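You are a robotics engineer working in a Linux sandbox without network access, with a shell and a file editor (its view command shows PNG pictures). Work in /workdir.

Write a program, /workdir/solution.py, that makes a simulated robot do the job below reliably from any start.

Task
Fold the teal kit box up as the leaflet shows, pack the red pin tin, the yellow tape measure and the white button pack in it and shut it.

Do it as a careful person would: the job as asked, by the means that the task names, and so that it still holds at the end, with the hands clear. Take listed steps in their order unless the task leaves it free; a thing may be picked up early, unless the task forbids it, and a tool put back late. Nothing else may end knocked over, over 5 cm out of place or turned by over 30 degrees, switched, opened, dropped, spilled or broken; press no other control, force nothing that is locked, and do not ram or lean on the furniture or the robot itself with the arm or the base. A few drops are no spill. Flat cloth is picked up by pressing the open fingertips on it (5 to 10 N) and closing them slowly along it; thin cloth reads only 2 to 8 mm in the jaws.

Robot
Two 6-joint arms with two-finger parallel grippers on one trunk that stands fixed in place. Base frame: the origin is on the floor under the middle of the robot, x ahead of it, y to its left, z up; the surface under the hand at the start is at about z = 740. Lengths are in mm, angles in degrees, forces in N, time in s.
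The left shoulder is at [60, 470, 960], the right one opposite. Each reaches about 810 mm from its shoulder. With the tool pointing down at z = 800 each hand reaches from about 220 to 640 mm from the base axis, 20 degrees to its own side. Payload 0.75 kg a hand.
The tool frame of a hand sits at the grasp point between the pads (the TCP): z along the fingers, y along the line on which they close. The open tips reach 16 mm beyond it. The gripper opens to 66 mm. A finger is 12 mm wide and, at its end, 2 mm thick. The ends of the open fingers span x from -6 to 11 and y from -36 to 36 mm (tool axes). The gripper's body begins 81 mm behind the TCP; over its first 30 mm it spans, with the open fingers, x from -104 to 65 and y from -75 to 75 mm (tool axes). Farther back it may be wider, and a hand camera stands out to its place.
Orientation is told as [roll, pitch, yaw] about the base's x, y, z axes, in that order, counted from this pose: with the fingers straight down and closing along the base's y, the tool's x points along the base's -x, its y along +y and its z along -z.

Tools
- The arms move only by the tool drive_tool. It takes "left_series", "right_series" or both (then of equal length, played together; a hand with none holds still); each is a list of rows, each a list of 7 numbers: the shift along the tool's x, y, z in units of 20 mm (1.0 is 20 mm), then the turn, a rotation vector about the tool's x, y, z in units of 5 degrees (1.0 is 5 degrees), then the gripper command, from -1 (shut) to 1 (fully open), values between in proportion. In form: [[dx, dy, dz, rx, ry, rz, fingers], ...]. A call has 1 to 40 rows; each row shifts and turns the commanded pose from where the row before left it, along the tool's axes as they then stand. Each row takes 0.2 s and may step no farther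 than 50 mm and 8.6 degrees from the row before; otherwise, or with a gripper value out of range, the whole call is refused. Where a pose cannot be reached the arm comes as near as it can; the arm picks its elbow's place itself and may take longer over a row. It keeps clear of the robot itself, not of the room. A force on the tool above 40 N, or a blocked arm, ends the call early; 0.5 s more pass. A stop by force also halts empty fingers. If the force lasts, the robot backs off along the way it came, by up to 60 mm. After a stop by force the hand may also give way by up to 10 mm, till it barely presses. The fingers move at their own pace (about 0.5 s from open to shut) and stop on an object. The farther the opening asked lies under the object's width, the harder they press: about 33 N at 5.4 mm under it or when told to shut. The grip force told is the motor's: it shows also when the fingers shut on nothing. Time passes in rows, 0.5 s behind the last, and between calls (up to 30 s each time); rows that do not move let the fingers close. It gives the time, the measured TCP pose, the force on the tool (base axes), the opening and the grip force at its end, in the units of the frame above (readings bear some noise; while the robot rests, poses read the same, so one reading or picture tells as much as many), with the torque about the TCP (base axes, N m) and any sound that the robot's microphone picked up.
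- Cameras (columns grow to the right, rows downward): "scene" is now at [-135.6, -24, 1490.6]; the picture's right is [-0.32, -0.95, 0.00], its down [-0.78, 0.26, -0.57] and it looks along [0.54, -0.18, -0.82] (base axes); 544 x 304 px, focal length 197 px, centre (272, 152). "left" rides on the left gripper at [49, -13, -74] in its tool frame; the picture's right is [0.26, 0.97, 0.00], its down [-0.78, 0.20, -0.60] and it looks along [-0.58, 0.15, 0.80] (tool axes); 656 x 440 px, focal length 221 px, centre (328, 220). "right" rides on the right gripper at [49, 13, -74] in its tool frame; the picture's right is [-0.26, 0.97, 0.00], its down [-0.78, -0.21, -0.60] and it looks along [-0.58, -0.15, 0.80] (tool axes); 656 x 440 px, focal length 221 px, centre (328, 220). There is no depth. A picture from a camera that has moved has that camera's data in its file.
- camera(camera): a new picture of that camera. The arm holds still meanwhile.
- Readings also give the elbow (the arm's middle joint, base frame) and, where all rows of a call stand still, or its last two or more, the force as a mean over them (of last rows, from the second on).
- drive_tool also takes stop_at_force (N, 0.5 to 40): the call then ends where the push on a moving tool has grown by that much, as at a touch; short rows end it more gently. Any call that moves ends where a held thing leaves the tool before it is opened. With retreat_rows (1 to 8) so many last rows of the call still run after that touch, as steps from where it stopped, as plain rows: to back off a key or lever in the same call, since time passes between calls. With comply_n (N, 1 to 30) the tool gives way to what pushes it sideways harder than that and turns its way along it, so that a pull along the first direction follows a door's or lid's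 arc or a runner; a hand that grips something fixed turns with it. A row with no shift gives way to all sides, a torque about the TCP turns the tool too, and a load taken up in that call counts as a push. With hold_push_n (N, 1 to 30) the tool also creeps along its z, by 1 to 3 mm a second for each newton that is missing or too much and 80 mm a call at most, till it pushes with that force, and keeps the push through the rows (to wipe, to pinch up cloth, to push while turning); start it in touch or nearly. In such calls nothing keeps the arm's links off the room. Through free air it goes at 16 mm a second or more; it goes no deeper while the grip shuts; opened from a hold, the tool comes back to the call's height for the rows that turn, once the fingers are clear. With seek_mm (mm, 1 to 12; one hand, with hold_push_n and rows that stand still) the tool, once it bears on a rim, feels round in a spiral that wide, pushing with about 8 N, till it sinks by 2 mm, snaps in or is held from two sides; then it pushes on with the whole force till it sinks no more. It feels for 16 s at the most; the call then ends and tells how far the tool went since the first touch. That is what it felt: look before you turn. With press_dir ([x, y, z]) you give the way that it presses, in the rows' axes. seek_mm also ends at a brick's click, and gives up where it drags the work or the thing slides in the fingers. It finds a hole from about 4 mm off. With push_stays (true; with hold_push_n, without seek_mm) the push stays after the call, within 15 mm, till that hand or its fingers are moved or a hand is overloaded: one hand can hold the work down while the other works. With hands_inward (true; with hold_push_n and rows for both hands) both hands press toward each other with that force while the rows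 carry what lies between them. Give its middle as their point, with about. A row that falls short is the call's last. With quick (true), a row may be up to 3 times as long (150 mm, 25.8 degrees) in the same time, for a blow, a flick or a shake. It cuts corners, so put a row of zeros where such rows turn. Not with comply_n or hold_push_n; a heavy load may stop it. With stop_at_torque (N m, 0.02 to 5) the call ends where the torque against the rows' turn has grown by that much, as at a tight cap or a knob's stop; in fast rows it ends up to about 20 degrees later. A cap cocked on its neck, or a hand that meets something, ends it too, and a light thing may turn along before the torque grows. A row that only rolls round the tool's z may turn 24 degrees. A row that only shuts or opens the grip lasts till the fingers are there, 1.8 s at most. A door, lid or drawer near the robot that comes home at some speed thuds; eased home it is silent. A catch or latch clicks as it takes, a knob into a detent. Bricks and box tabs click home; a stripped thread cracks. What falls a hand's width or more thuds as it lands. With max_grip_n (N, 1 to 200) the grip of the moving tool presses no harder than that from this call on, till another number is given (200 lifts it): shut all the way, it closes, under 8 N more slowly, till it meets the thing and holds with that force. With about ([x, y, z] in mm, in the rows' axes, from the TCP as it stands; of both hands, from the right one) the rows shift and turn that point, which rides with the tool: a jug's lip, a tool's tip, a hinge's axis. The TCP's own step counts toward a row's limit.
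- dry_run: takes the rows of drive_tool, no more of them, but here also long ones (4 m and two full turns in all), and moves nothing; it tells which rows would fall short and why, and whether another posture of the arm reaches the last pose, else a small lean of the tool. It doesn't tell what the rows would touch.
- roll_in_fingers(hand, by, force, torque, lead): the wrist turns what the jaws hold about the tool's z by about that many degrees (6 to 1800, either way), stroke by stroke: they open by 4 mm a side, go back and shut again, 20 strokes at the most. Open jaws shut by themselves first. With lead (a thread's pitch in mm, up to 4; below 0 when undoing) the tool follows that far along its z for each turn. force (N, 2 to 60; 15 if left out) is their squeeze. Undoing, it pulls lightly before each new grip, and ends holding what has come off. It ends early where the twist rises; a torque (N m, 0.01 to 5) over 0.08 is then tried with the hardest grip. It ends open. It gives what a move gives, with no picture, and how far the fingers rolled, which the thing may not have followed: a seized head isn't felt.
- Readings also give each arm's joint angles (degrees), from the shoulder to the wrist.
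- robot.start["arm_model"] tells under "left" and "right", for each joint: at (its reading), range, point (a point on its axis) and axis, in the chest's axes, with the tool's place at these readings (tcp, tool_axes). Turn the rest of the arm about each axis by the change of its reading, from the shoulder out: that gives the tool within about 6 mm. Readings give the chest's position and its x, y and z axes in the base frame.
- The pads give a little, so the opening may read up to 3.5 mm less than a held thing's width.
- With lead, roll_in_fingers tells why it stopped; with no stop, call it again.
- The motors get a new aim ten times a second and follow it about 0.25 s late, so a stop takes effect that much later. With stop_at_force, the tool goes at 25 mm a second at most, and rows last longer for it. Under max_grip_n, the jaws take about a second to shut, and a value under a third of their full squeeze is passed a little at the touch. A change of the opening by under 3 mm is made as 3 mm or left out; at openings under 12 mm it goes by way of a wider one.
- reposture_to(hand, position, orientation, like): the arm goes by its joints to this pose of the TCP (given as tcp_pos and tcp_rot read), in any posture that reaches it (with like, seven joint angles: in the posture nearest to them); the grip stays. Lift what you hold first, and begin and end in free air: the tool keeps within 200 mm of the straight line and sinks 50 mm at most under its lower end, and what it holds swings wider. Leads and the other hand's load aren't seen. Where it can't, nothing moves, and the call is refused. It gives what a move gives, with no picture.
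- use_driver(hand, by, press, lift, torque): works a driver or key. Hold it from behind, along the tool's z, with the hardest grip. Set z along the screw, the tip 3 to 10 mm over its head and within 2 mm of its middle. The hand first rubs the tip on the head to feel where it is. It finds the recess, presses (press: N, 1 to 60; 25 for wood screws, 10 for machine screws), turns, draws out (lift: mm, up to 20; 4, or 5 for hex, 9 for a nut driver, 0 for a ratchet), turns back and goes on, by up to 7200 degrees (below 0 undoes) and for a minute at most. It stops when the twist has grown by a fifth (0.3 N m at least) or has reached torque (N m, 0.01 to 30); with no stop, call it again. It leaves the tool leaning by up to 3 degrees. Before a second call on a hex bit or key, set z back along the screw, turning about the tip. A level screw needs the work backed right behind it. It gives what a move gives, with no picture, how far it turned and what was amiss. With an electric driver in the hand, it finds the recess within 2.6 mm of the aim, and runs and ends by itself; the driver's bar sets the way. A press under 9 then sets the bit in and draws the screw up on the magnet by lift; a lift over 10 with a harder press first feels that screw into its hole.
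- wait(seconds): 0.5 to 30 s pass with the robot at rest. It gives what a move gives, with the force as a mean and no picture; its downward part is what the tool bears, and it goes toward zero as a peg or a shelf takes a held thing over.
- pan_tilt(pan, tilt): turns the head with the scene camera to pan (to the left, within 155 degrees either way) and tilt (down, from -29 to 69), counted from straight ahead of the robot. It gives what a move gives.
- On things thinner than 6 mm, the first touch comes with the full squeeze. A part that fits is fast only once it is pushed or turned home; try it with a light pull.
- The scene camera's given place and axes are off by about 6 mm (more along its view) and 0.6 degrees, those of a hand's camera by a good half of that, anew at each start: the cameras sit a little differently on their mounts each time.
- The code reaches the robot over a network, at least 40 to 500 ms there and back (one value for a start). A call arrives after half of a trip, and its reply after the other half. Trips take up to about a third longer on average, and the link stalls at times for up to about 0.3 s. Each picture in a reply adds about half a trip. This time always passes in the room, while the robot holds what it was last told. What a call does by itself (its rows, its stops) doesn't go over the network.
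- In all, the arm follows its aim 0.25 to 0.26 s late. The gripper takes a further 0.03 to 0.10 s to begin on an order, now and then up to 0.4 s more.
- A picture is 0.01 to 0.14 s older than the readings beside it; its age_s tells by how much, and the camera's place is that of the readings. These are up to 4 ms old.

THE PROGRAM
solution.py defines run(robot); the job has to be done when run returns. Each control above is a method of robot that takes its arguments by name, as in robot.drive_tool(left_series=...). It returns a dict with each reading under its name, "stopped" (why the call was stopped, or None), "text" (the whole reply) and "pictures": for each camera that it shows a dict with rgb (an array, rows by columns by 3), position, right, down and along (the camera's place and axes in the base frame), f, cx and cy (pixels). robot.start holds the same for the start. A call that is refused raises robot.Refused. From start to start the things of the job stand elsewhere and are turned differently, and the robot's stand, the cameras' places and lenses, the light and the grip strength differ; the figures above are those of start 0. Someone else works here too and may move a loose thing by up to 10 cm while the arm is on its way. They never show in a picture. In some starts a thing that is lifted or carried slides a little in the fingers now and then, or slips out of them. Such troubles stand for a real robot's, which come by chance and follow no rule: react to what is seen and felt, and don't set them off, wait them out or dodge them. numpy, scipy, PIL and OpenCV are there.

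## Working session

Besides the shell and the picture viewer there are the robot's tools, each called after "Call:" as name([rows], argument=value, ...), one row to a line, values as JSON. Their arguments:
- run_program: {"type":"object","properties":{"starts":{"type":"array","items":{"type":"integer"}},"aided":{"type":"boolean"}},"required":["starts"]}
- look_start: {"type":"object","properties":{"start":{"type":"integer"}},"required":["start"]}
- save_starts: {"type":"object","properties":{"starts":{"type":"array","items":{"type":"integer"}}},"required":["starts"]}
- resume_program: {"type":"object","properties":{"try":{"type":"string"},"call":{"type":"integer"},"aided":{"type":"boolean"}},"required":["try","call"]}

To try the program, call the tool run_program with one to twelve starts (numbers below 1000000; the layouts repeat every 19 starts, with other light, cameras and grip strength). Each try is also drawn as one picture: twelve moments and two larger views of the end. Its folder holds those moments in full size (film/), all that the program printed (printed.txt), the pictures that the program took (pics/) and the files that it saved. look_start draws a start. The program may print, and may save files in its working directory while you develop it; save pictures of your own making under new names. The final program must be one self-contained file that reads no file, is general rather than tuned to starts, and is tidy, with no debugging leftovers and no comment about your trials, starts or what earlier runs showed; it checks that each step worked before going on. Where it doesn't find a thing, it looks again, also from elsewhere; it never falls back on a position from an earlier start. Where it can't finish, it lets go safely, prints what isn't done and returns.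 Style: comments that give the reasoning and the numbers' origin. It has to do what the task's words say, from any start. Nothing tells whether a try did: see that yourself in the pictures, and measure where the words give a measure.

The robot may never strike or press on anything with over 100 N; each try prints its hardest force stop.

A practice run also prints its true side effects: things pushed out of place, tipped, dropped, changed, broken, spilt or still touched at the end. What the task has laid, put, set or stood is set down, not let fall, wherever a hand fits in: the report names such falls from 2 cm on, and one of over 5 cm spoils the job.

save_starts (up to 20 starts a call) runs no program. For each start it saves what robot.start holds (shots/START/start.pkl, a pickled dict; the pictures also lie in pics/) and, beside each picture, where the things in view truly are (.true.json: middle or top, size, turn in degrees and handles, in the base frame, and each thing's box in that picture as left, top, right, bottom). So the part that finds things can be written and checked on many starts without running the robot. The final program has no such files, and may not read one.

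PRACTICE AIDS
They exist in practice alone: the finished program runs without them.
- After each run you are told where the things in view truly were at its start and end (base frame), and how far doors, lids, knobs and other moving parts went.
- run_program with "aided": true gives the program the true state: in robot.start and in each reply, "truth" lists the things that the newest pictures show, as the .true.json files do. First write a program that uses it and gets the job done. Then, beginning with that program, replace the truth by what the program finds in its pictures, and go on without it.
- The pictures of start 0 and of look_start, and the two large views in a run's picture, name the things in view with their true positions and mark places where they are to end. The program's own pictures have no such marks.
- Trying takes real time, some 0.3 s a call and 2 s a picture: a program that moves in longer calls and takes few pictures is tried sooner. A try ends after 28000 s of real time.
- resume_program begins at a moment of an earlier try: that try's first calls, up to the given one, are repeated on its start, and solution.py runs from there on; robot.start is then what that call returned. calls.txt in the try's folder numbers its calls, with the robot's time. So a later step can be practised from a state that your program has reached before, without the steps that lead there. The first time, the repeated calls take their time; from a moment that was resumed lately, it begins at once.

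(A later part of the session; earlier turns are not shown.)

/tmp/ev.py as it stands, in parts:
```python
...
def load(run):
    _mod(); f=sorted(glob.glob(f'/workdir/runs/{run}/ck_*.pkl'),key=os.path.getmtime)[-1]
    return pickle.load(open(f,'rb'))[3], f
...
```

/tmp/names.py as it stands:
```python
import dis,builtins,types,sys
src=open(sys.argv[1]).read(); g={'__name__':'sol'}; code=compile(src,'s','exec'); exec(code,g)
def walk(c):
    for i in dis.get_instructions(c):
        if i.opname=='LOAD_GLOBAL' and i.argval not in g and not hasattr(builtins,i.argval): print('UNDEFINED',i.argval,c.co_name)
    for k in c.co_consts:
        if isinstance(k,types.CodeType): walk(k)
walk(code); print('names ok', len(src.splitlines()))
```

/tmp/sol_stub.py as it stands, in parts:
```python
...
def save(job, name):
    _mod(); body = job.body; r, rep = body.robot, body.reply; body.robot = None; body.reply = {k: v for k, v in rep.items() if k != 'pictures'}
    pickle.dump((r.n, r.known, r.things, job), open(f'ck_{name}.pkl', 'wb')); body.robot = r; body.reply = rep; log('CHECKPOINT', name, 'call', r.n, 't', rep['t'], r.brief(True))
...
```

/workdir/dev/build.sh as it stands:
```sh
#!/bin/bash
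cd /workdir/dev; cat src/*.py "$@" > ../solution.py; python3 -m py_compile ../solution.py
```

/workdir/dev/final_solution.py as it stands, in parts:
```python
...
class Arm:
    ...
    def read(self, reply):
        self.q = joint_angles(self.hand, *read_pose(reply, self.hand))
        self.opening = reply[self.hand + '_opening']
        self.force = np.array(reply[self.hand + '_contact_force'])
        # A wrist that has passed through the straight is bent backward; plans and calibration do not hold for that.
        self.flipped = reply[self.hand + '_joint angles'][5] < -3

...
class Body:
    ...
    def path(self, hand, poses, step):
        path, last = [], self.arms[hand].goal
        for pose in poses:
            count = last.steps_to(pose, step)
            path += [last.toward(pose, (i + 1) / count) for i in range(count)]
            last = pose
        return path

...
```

View /workdir/runs/064_start390/film.png

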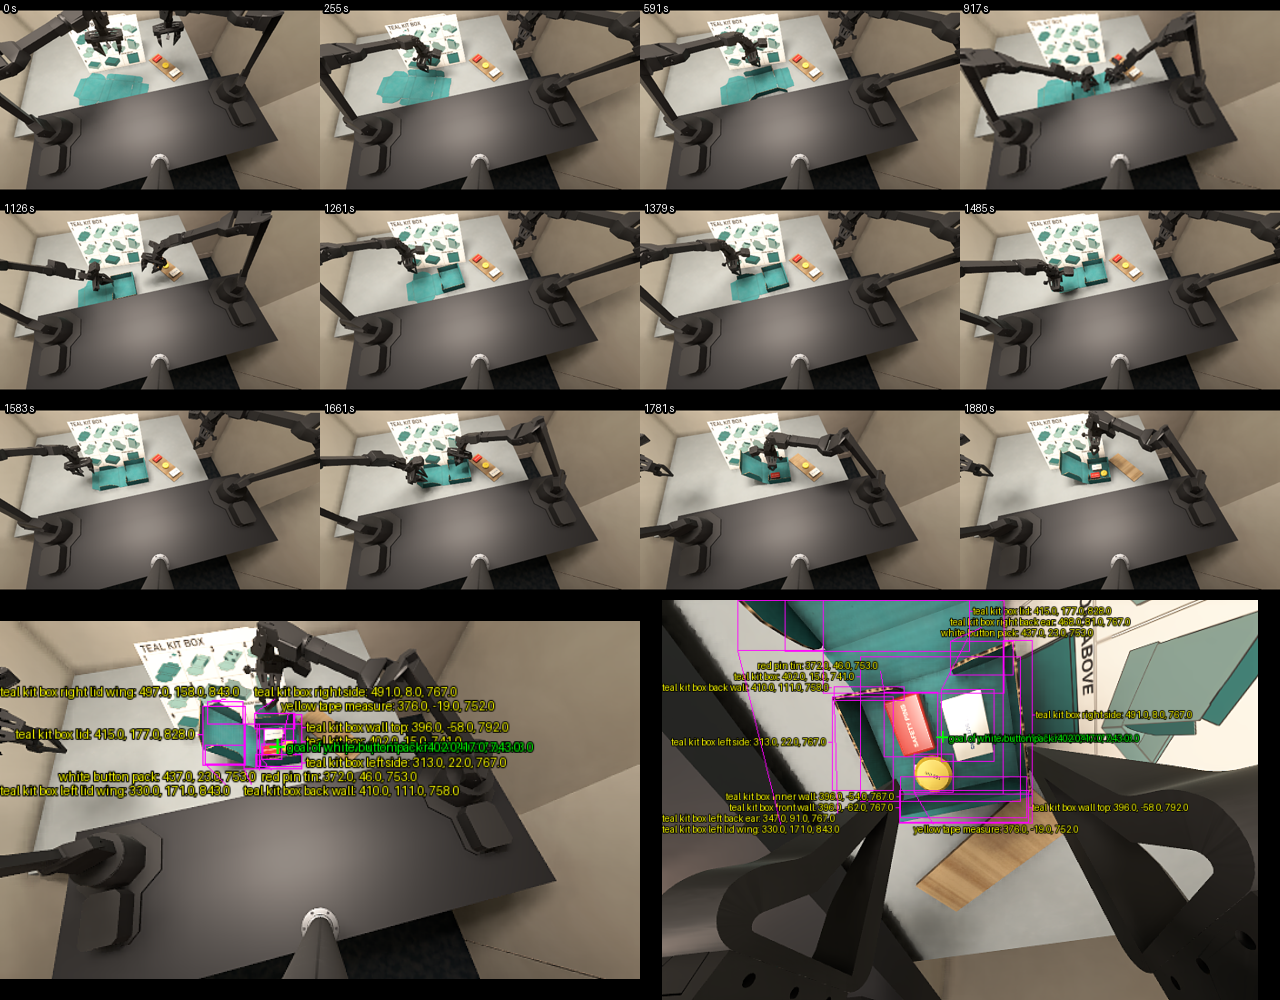

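View /workdir/runs/064_start388/film.png

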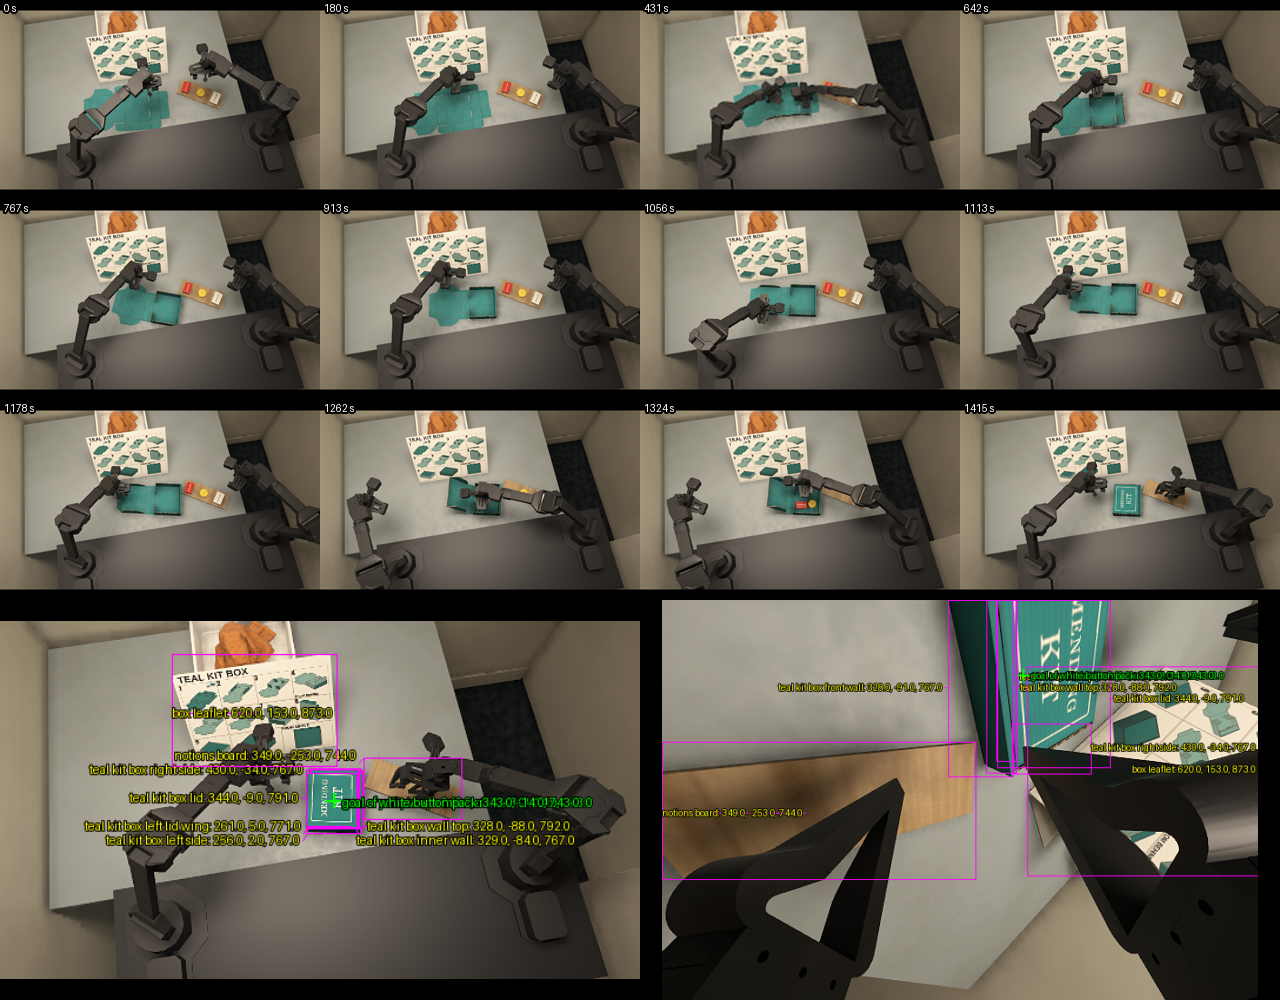

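```bash
cd /workdir; cat > /tmp/mont.py <<'E'
import glob,json,os
from PIL import Image, ImageDraw
import numpy as np
print(sorted(os.listdir('runs/064_start384/pics'))[-14:])
for s in (384,387): print(s, open(f'runs/064_start{s}/calls.txt').read().split('\n')[-16:])
E
python3 /tmp/mont.py; grep -n "def push_shut" -A75 dev/src/h_lid.py; grep -n "    def pack" -A32 dev/src/i_pack.py
```

```text
['868_right.json', '868_right.png', '876_right.json', '876_right.png', '877_scene.json', '877_scene.png', '878_right.json', '878_right.png', '882_left.json', '882_left.png', '883_right.json', '883_right.png', '884_scene.json', '884_scene.png']
384 ['882 1762.7 s drive_tool', '883 1764.0 s drive_tool', '884 1765.4 s drive_tool', '885 1767.0 s drive_tool', '886 1770.8 s drive_tool', '887 1772.8 s drive_tool', '888 1775.1 s drive_tool', '889 1777.2 s drive_tool', '890 1778.5 s drive_tool', '891 1780.9 s drive_tool', '892 1782.3 s drive_tool', '893 1784.4 s drive_tool', '894 1785.8 s drive_tool', '895 1787.8 s drive_tool', '896 1789.3 s drive_tool', '']
387 ['910 1784.7 s drive_tool', '911 1785.9 s drive_tool', '912 1787.3 s drive_tool', '913 1789.0 s drive_tool', '914 1792.4 s drive_tool', '915 1794.3 s drive_tool', '916 1796.7 s drive_tool', '917 1799.4 s drive_tool', '918 1800.8 s drive_tool', '919 1802.8 s drive_tool', '920 1804.1 s drive_tool', '921 1806.1 s drive_tool', '922 1807.4 s drive_tool', '923 1809.4 s drive_tool', '924 1810.8 s drive_tool', '']
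136:    def push_shut(self):
137-        body, box, V, (left, right) = self.body, self.box, self.box.R[:, 1], self.arms.values()
138-        self.press('right', on_ridge(box, (3, -14)))
139-        self.expect({'back': box['back'], 'lid': 40, 'tuck': box['tuck']}, moved=12)
140-        body.fly('left', closing_start(box)[1], step=12, within=2.5)
141-        # The back wall has to stand before the wings come down, which is from 43 degrees of the lid on.
142-        rising = np.linspace((box['back'], box['lid'] + 6), (90, max(box['lid'] + 6, 30)), 6)
143-        body.follow('left', [closing_pose(box, back, lid, 2.5) for back, lid in rising], every=2, limit=(8, 8), step=9)
144-        body.follow('left', [closing_pose(box, 91, lid, 4, 1.5) for lid in (36, 42, 49, 56)], limit=(8, 8), step=6, max_grip_n=20)
145-        self.let_go('right', 6)
146-        body.follow('left', [closing_pose(box, 90, AJAR, 4)] * 2, limit=(8, 8))
147-        first = tuck_pose(box, AJAR, box['tuck'] - 35).free()
148-        body.fly('right', right.goal.shifted(-62 * V), first.shifted(vec(0, 0, 6) - 42 * V), first, step=12, within=2)
149-
150-        def both(lid, tuck, force):
151-            """A step of both hands, each led on by what it lacks."""
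152-            pusher = tuck_pose(box, lid, tuck)
153-            poses = {'left': closing_pose(box, 90, lid, force, 0.7 * pusher.push @ V), 'right': pusher}
154-            body.play({hand: body.path(hand, [pose.shifted(self.arms[hand].ahead)], 4) for hand, pose in poses.items()})
155-            for hand, pose in poses.items():
156-                self.arms[hand].ahead = np.clip(self.arms[hand].ahead + 0.6 * (pose.p - self.arms[hand].pose.p), -9, 9)
157-
158-        for tuck in (*np.linspace(box['tuck'], TUCKED, 5), TUCKED):
159-            both(AJAR, tuck, 3.5)
160-        for lid, tuck in ((66, 112), (70, 112), (73, 110), (76, 106), (78, 101), (80, 94)):
161-            both(lid, tuck, 5)
162-        # The flap's rim is now behind the front wall. It is let spring against that, or it would come down on the things.
163-        here = right.pose.but(opening=0)
164-        body.play({'left': body.path('left', [closing_pose(box, 90, 80, 5.5).shifted(left.ahead)], 2),
165-                   'right': body.path('right', [here.free(2).shifted(-8 * V), here.free(16).shifted(-32 * V)], 5)})
166-        body.follow('left', [closing_pose(box, 90, lid, force) for lid, force in ((84, 7), (88, 9))], limit=(8, 8))
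167-        body.fly('right', right.goal.free(30), on_lid(box, 0).free(36), step=12)
168-        for down in (0, 8, 17):
169-            body.move('right', on_lid(box, down), step=4)
170-        self.let_go('left', 4)
171-        body.fly('left', left.goal.but(opening=FULL_OPENING).shifted(box.R @ vec(0, 10, 25)), left.goal.shifted(box.R @ vec(0, 90, 80)), step=12)
172-        self.let_go('right', 10)
173-        body.fly('right', front_view(box))
174-        self.expect({'back': 88, 'lid': 93, 'tuck': 86})
175-        self.observe(*HANDS, outcomes=[{'back': 45, 'lid': 45, 'tuck': 60}])
176-
177-    def shut(self):
178-        for _ in range(2):
179-            self.get_ready(shut_step)
180-            self.push_shut()
181-            if self.box['back'] + self.box['lid'] > 170:
182-                return
183-        raise Failed('the lid does not stay shut')
69:    def pack_step(self, name):
70-        """Its settings are the grip's turn, tilt and lean, and the slot with the hand's heading there."""
71-        picks = {tilt: self.best_pick(self.things[name], tilt) for tilt in (0, 12, -12, 25, -25)}
72-
73-        def step(box):
74-            box = made_up(box).but(back=max(box['back'], 46))
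75-            points = raised(box)
76-            for tilt, (reach, turn, lean) in picks.items():
77-                for u, v, yaw in SLOTS[name]:
78-                    for heading in (yaw, yaw + 180):
79-                        put = Thing(name, box.at(u, v, CARD), yaw).grip(heading, tilt, SIZES[name][1] + 7)
80-                        yield Way(((turn, tilt, lean), (u, v, heading)), {'right': [put.free(85), put]}, min(reach, clearance([put], points) + 8))
81-        return step
82-
83-    def reach_for(self, name):
84-        """Brings the open hand to just over a thing, and looks at it on the way, since it may be moved meanwhile.
85-        Gives the settings of the step."""
86-        self.arms['right'].correct(0 * Z)
87-        for attempt in range(5):
88-            (margin, way), before = self.choose(self.pack_step(name)), self.things[name]
89-            if margin < -12:
90-                raise Failed(f'the right hand cannot bring the {name} into the box')
91-            self.go('right', self.pick_pose(before, *way.settings[0]).free(90))
92-            self.find_thing(name)
93-            pick = self.pick_pose(self.things[name], *way.settings[0])
94-            if self.arms['right'].goal.steps_to(pick.free(90), 30) == 1:
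95-                self.body.fly('right', pick.free(36), within=2)
96-                # From so near, the fingers hide a part of it; the look only tells that it is still there.
97-                if self.spot(name, [self.sight('right')], 9, 0.3) or attempt:
98-                    return way.settings
99-        raise Failed(f'the {name} does not stay in sight')
100-
101-    def holds(self, name):
--
166:    def pack(self, name):
167-        self.park('left')
168-        for leeway in (0, 0, 3, 6, 10):
169-            self.bring(name)
170-            self.observe('right')
171-            self.find_thing(name)
172-            if self.lies_well(name, leeway):
173-                return
174-        raise Failed(f'the {name} does not get to its place in the box')
```

View /workdir/runs/064_start387/film.png

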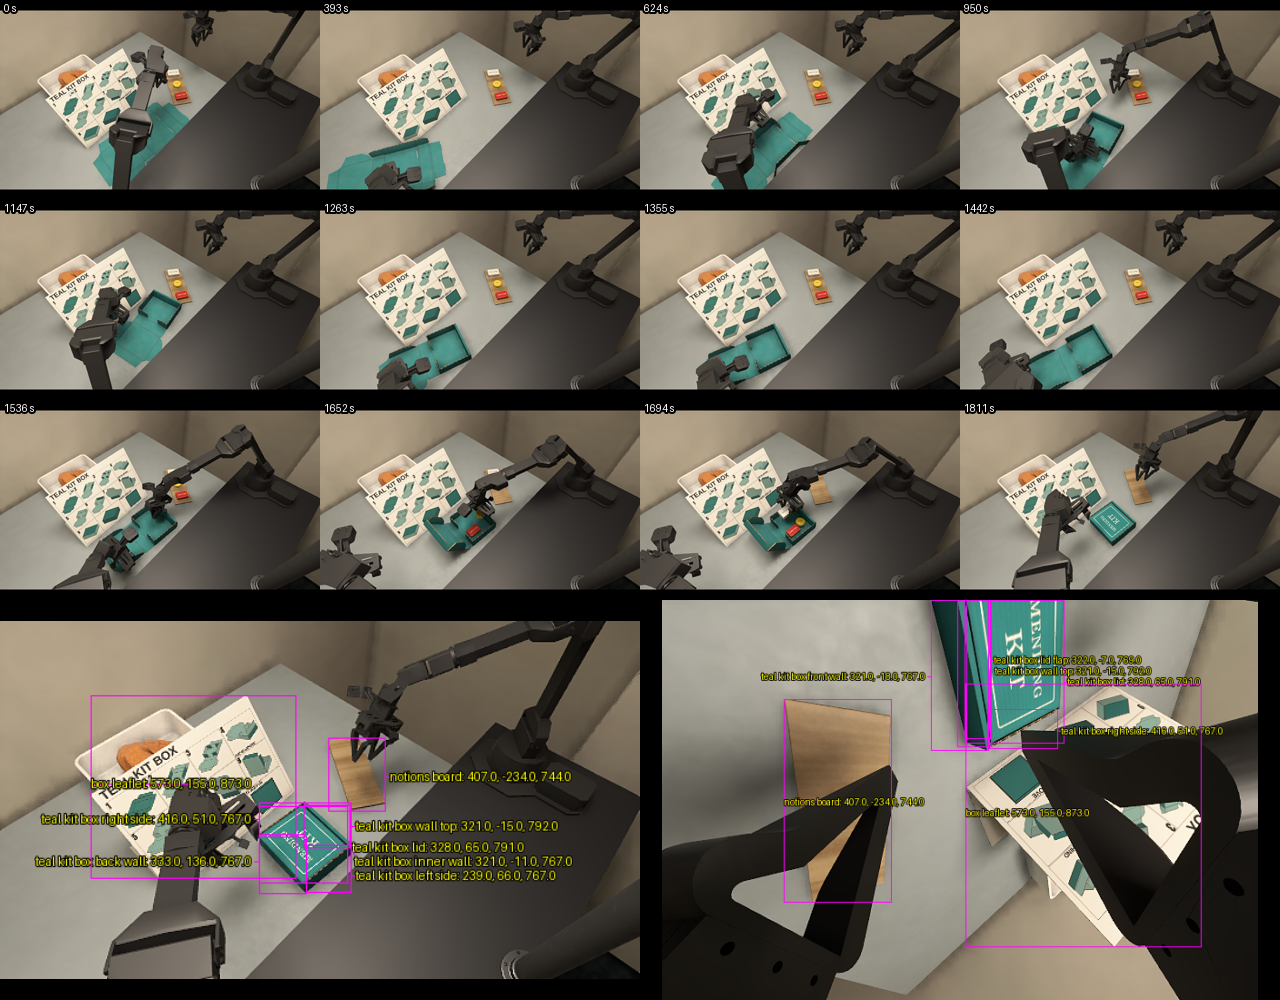

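View /workdir/runs/064_start384/film.png

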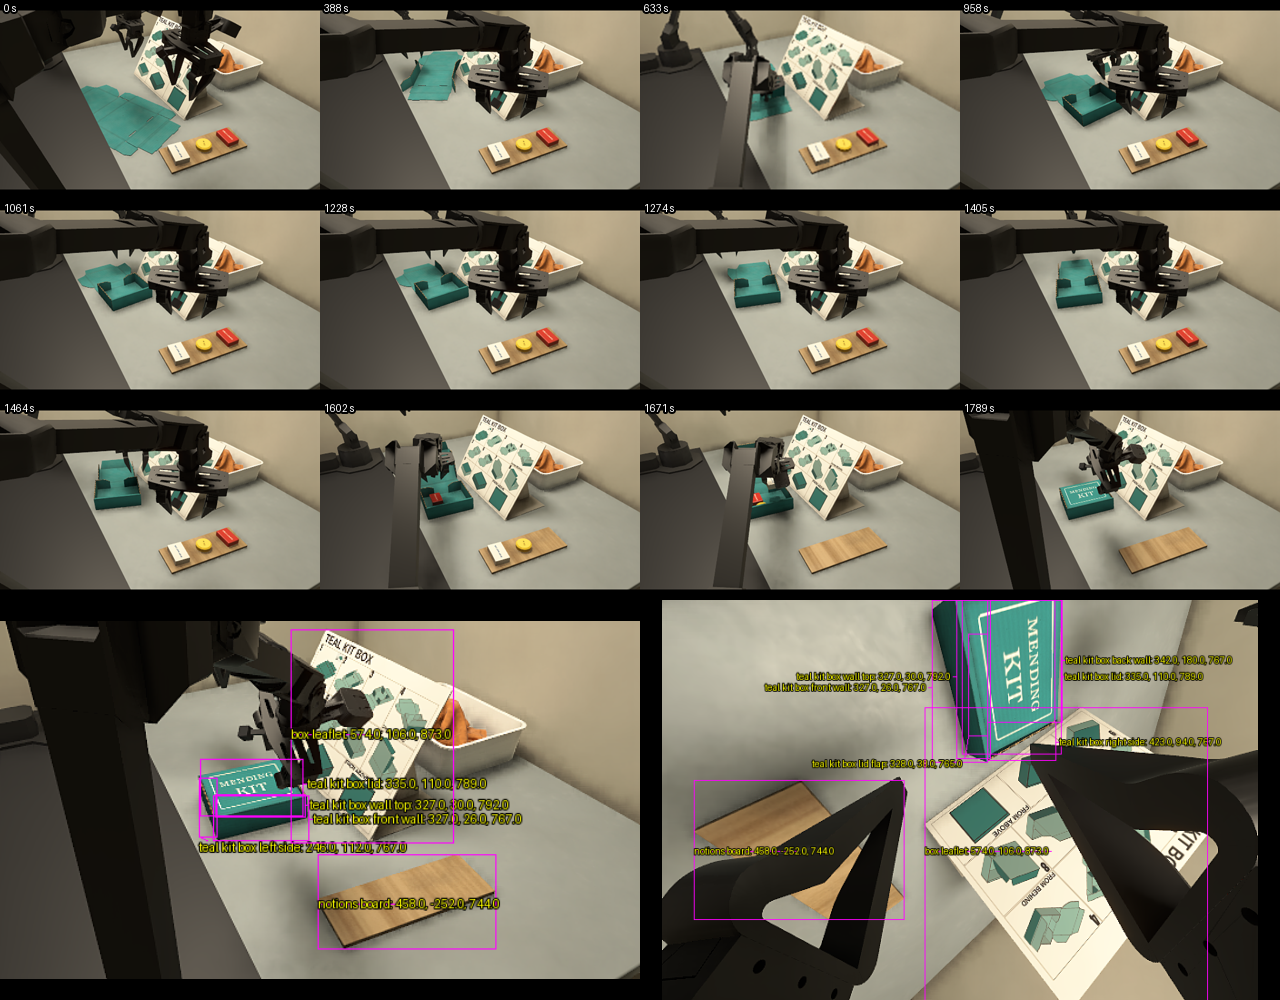

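```bash
cd /workdir; cat > /tmp/mont.py <<'E'
import glob,os
from PIL import Image, ImageDraw
sheet=Image.new('RGB',(3*640,4*230),'black'); d=ImageDraw.Draw(sheet)
for i,s in enumerate(range(384,396)):
    rights=sorted(glob.glob(f'runs/064_start{s}/pics/*_right.png'),key=lambda f:int(os.path.basename(f).split('_')[0]))
    lefts=sorted(int(os.path.basename(f).split('_')[0]) for f in glob.glob(f'runs/064_start{s}/pics/*_left.png'))
    if s==390: pick=rights[-1]
    else:
        hover=lefts[-1] if s in (384,387) else lefts[-2]
        pick=[f for f in rights if int(os.path.basename(f).split('_')[0])<hover][-1]
    x,y=i%3*640,i//3*230
    sheet.paste(Image.open(pick).convert('RGB').resize((320,215)),(x,y+14))
    sheet.paste(Image.open(sorted(glob.glob(f'runs/064_start{s}/film/*.png'))[-1]).convert('RGB').resize((320,180)),(x+320,y+14))
    d.text((x+2,y+1),f'{s} {os.path.basename(pick)}',fill='yellow')
sheet.save('/workdir/dev/sheet064.png')
E
python3 /tmp/mont.py
```

```text
(no output)
```

View /workdir/dev/sheet064.png

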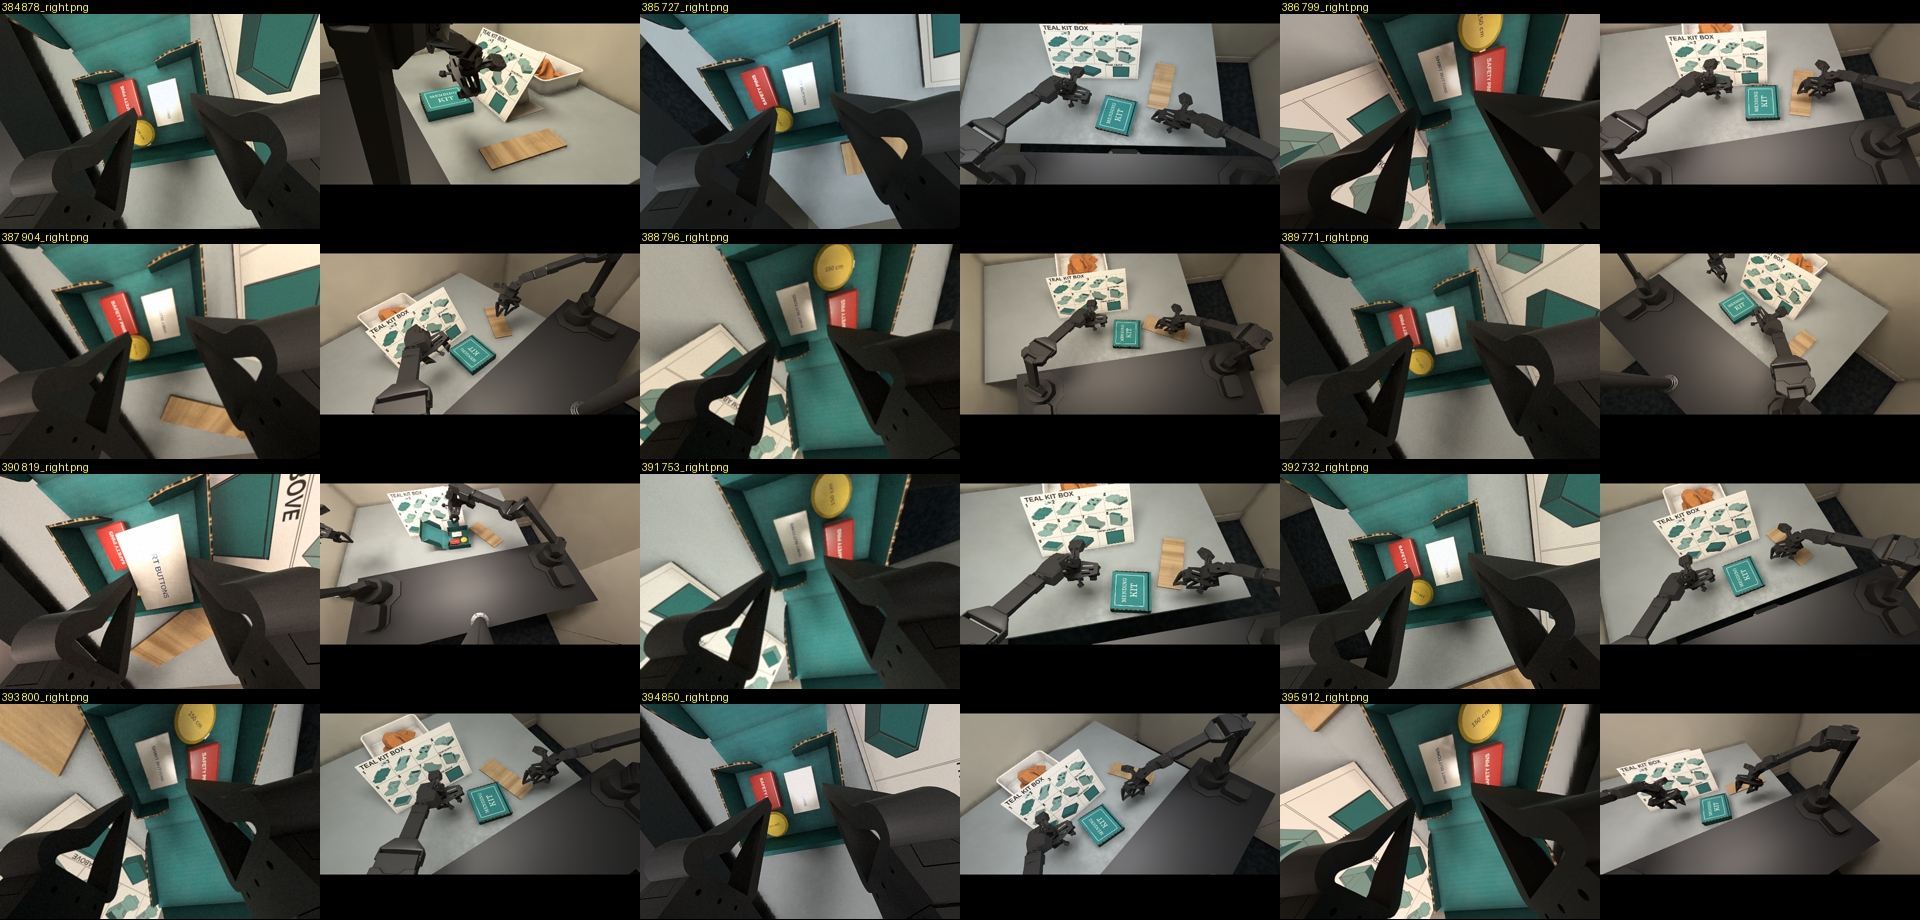

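```bash
cd /workdir; cat > /tmp/moved.py <<'E'
import json,glob,numpy as np
end={384:((574,106,-89),(458,-252)),385:((682,160,-90),(546,-170)),386:((594,105,-97),(397,-252)),387:((573,155,-89),(407,-234)),388:((620,153,-91),(349,-253)),389:((593,37,-86),(364,-312)),391:((732,119,-89),(497,-230)),392:((677,108,-88),(487,-237)),393:((630,180,-90),(409,-148)),394:((590,81,-92),(442,-311)),395:((593,164,-92),(460,-228))}
for s,(l,b) in end.items():
    T={t['name']:t for f in glob.glob(f'shots/{s%19}/pics/*.true.json') for t in json.load(open(f))['things']}
    L=T.get('box leaflet'); B=T.get('notions board') or T.get('yellow tape measure')
    print(s,'leaflet',L and (round(np.hypot(L['centre'][0]-l[0],L['centre'][1]-l[1])),round(l[2]-L['yaw'])),'board',B and round(np.hypot(B['centre'][0]-b[0],B['centre'][1]-b[1])))
E
python3 /tmp/moved.py; grep -v "s drive_tool$" runs/064_start387/calls.txt | head; grep -n -i -E "#.*\b(runs?|trials?|tries|practice|tested|earlier|debug|todo|layouts?|starts)\b|\"\"\".*\b(runs|trials?|practice|tested|earlier|layouts?)\b|print\(" solution.py | cut -c1-220; head -24 solution.py
```

```text
384 leaflet (11, -2) board 1
385 leaflet None board 2
386 leaflet (15, -3) board 0
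387 leaflet (7, -2) board 6
388 leaflet (0, 0) board 35
389 leaflet None board 4
391 leaflet None board 0
392 leaflet None board 0
393 leaflet None board 6
394 leaflet None board 0
395 leaflet None board 1
3 6.5 s camera
5 10.3 s camera
7 13.1 s camera
9 20.5 s camera
11 25.4 s camera
14 33.9 s camera
16 37.6 s camera
18 41.0 s camera
20 46.9 s camera
22 50.5 s camera
167:    """A stiff piece of the blank. It turns about a crease that runs through a point, and lies on
674:    # The grid's step (mm) is as fine as some hundred trials allow.
1036:        """Runs a list of poses, one for each row, on one or both hands. Tells whether it ran to its end."""
1145:# as about these balls (middle and radius), and a forearm as 130 mm thick; dry runs bear this out to 4 mm.
1319:        # Only the hand's corners are tested, so the leaflet is taken a little wider and higher than it is.
2680:        print('The box is folded, packed and shut.')
2682:        print(f'Stopped, since {trouble}. Not done: {", ".join(step[0] for step in steps)}.')
import re
from collections import namedtuple
from contextlib import suppress

import cv2
import numpy as np
from scipy.linalg import block_diag
from scipy.ndimage import map_coordinates
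from scipy.spatial.transform import Rotation

X, Y, Z = np.eye(3)
HANDS = ('left', 'right')
TABLE = 740.0


class Failed(Exception):
    """A step did not work, even when tried again."""


class Stopped(Failed):
    """A move was stopped by a force, or by the limits of an arm."""


def vec(*values):
```

```bash
cd /workdir/dev; cat > /tmp/edit3.py <<'E'
import glob
def sub(a,b):
    fs=[f for f in glob.glob('src/*.py') if a in open(f).read()]; assert len(fs)==1,(a,fs)
    s=open(fs[0]).read(); open(fs[0],'w').write(s.replace(a,b))
sub("is as fine as some hundred trials allow.","is as fine as some hundred candidates allow.")
sub("and a forearm as 130 mm thick; dry runs bear this out to 4 mm.","and a forearm as 130 mm thick; this fits dry_run's limits to 4 mm.")
s=open('src/a_core.py').read()
open('src/a_core.py','w').write('''"""Folds the teal kit box, packs the pin tin, the tape measure and the button pack in it, and shuts it.

A model of the blank, panel by panel, is fitted to the pictures. It calibrates the arms at first, and then
tells after each step where the box lies and how far each crease is bent; a step that fell short is repeated.
"""
'''+s)
E
python3 /tmp/edit3.py; ./build.sh; python3 /tmp/names.py ../solution.py; diff ../runs/064_start385/solution.py ../solution.py
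```

```text
names ok 2688
0a1,5
> """Folds the teal kit box, packs the pin tin, the tape measure and the button pack in it, and shuts it.
> 
> A model of the blank, panel by panel, is fitted to the pictures. It calibrates the arms at first, and then
> tells after each step where the box lies and how far each crease is bent; a step that fell short is repeated.
> """
2d6
< import time
675c679
<     # The grid's step (mm) is as fine as some hundred trials allow.
---
>     # The grid's step (mm) is as fine as some hundred candidates allow.
1035d1038
<         self.deadline = time.time() + 6850
1126,1127d1128
<         if time.time() > self.deadline:
<             raise Failed('the time is up')
1149c1150
< # as about these balls (middle and radius), and a forearm as 130 mm thick; dry runs bear this out to 4 mm.
---
> # as about these balls (middle and radius), and a forearm as 130 mm thick; this fits dry_run's limits to 4 mm.
```

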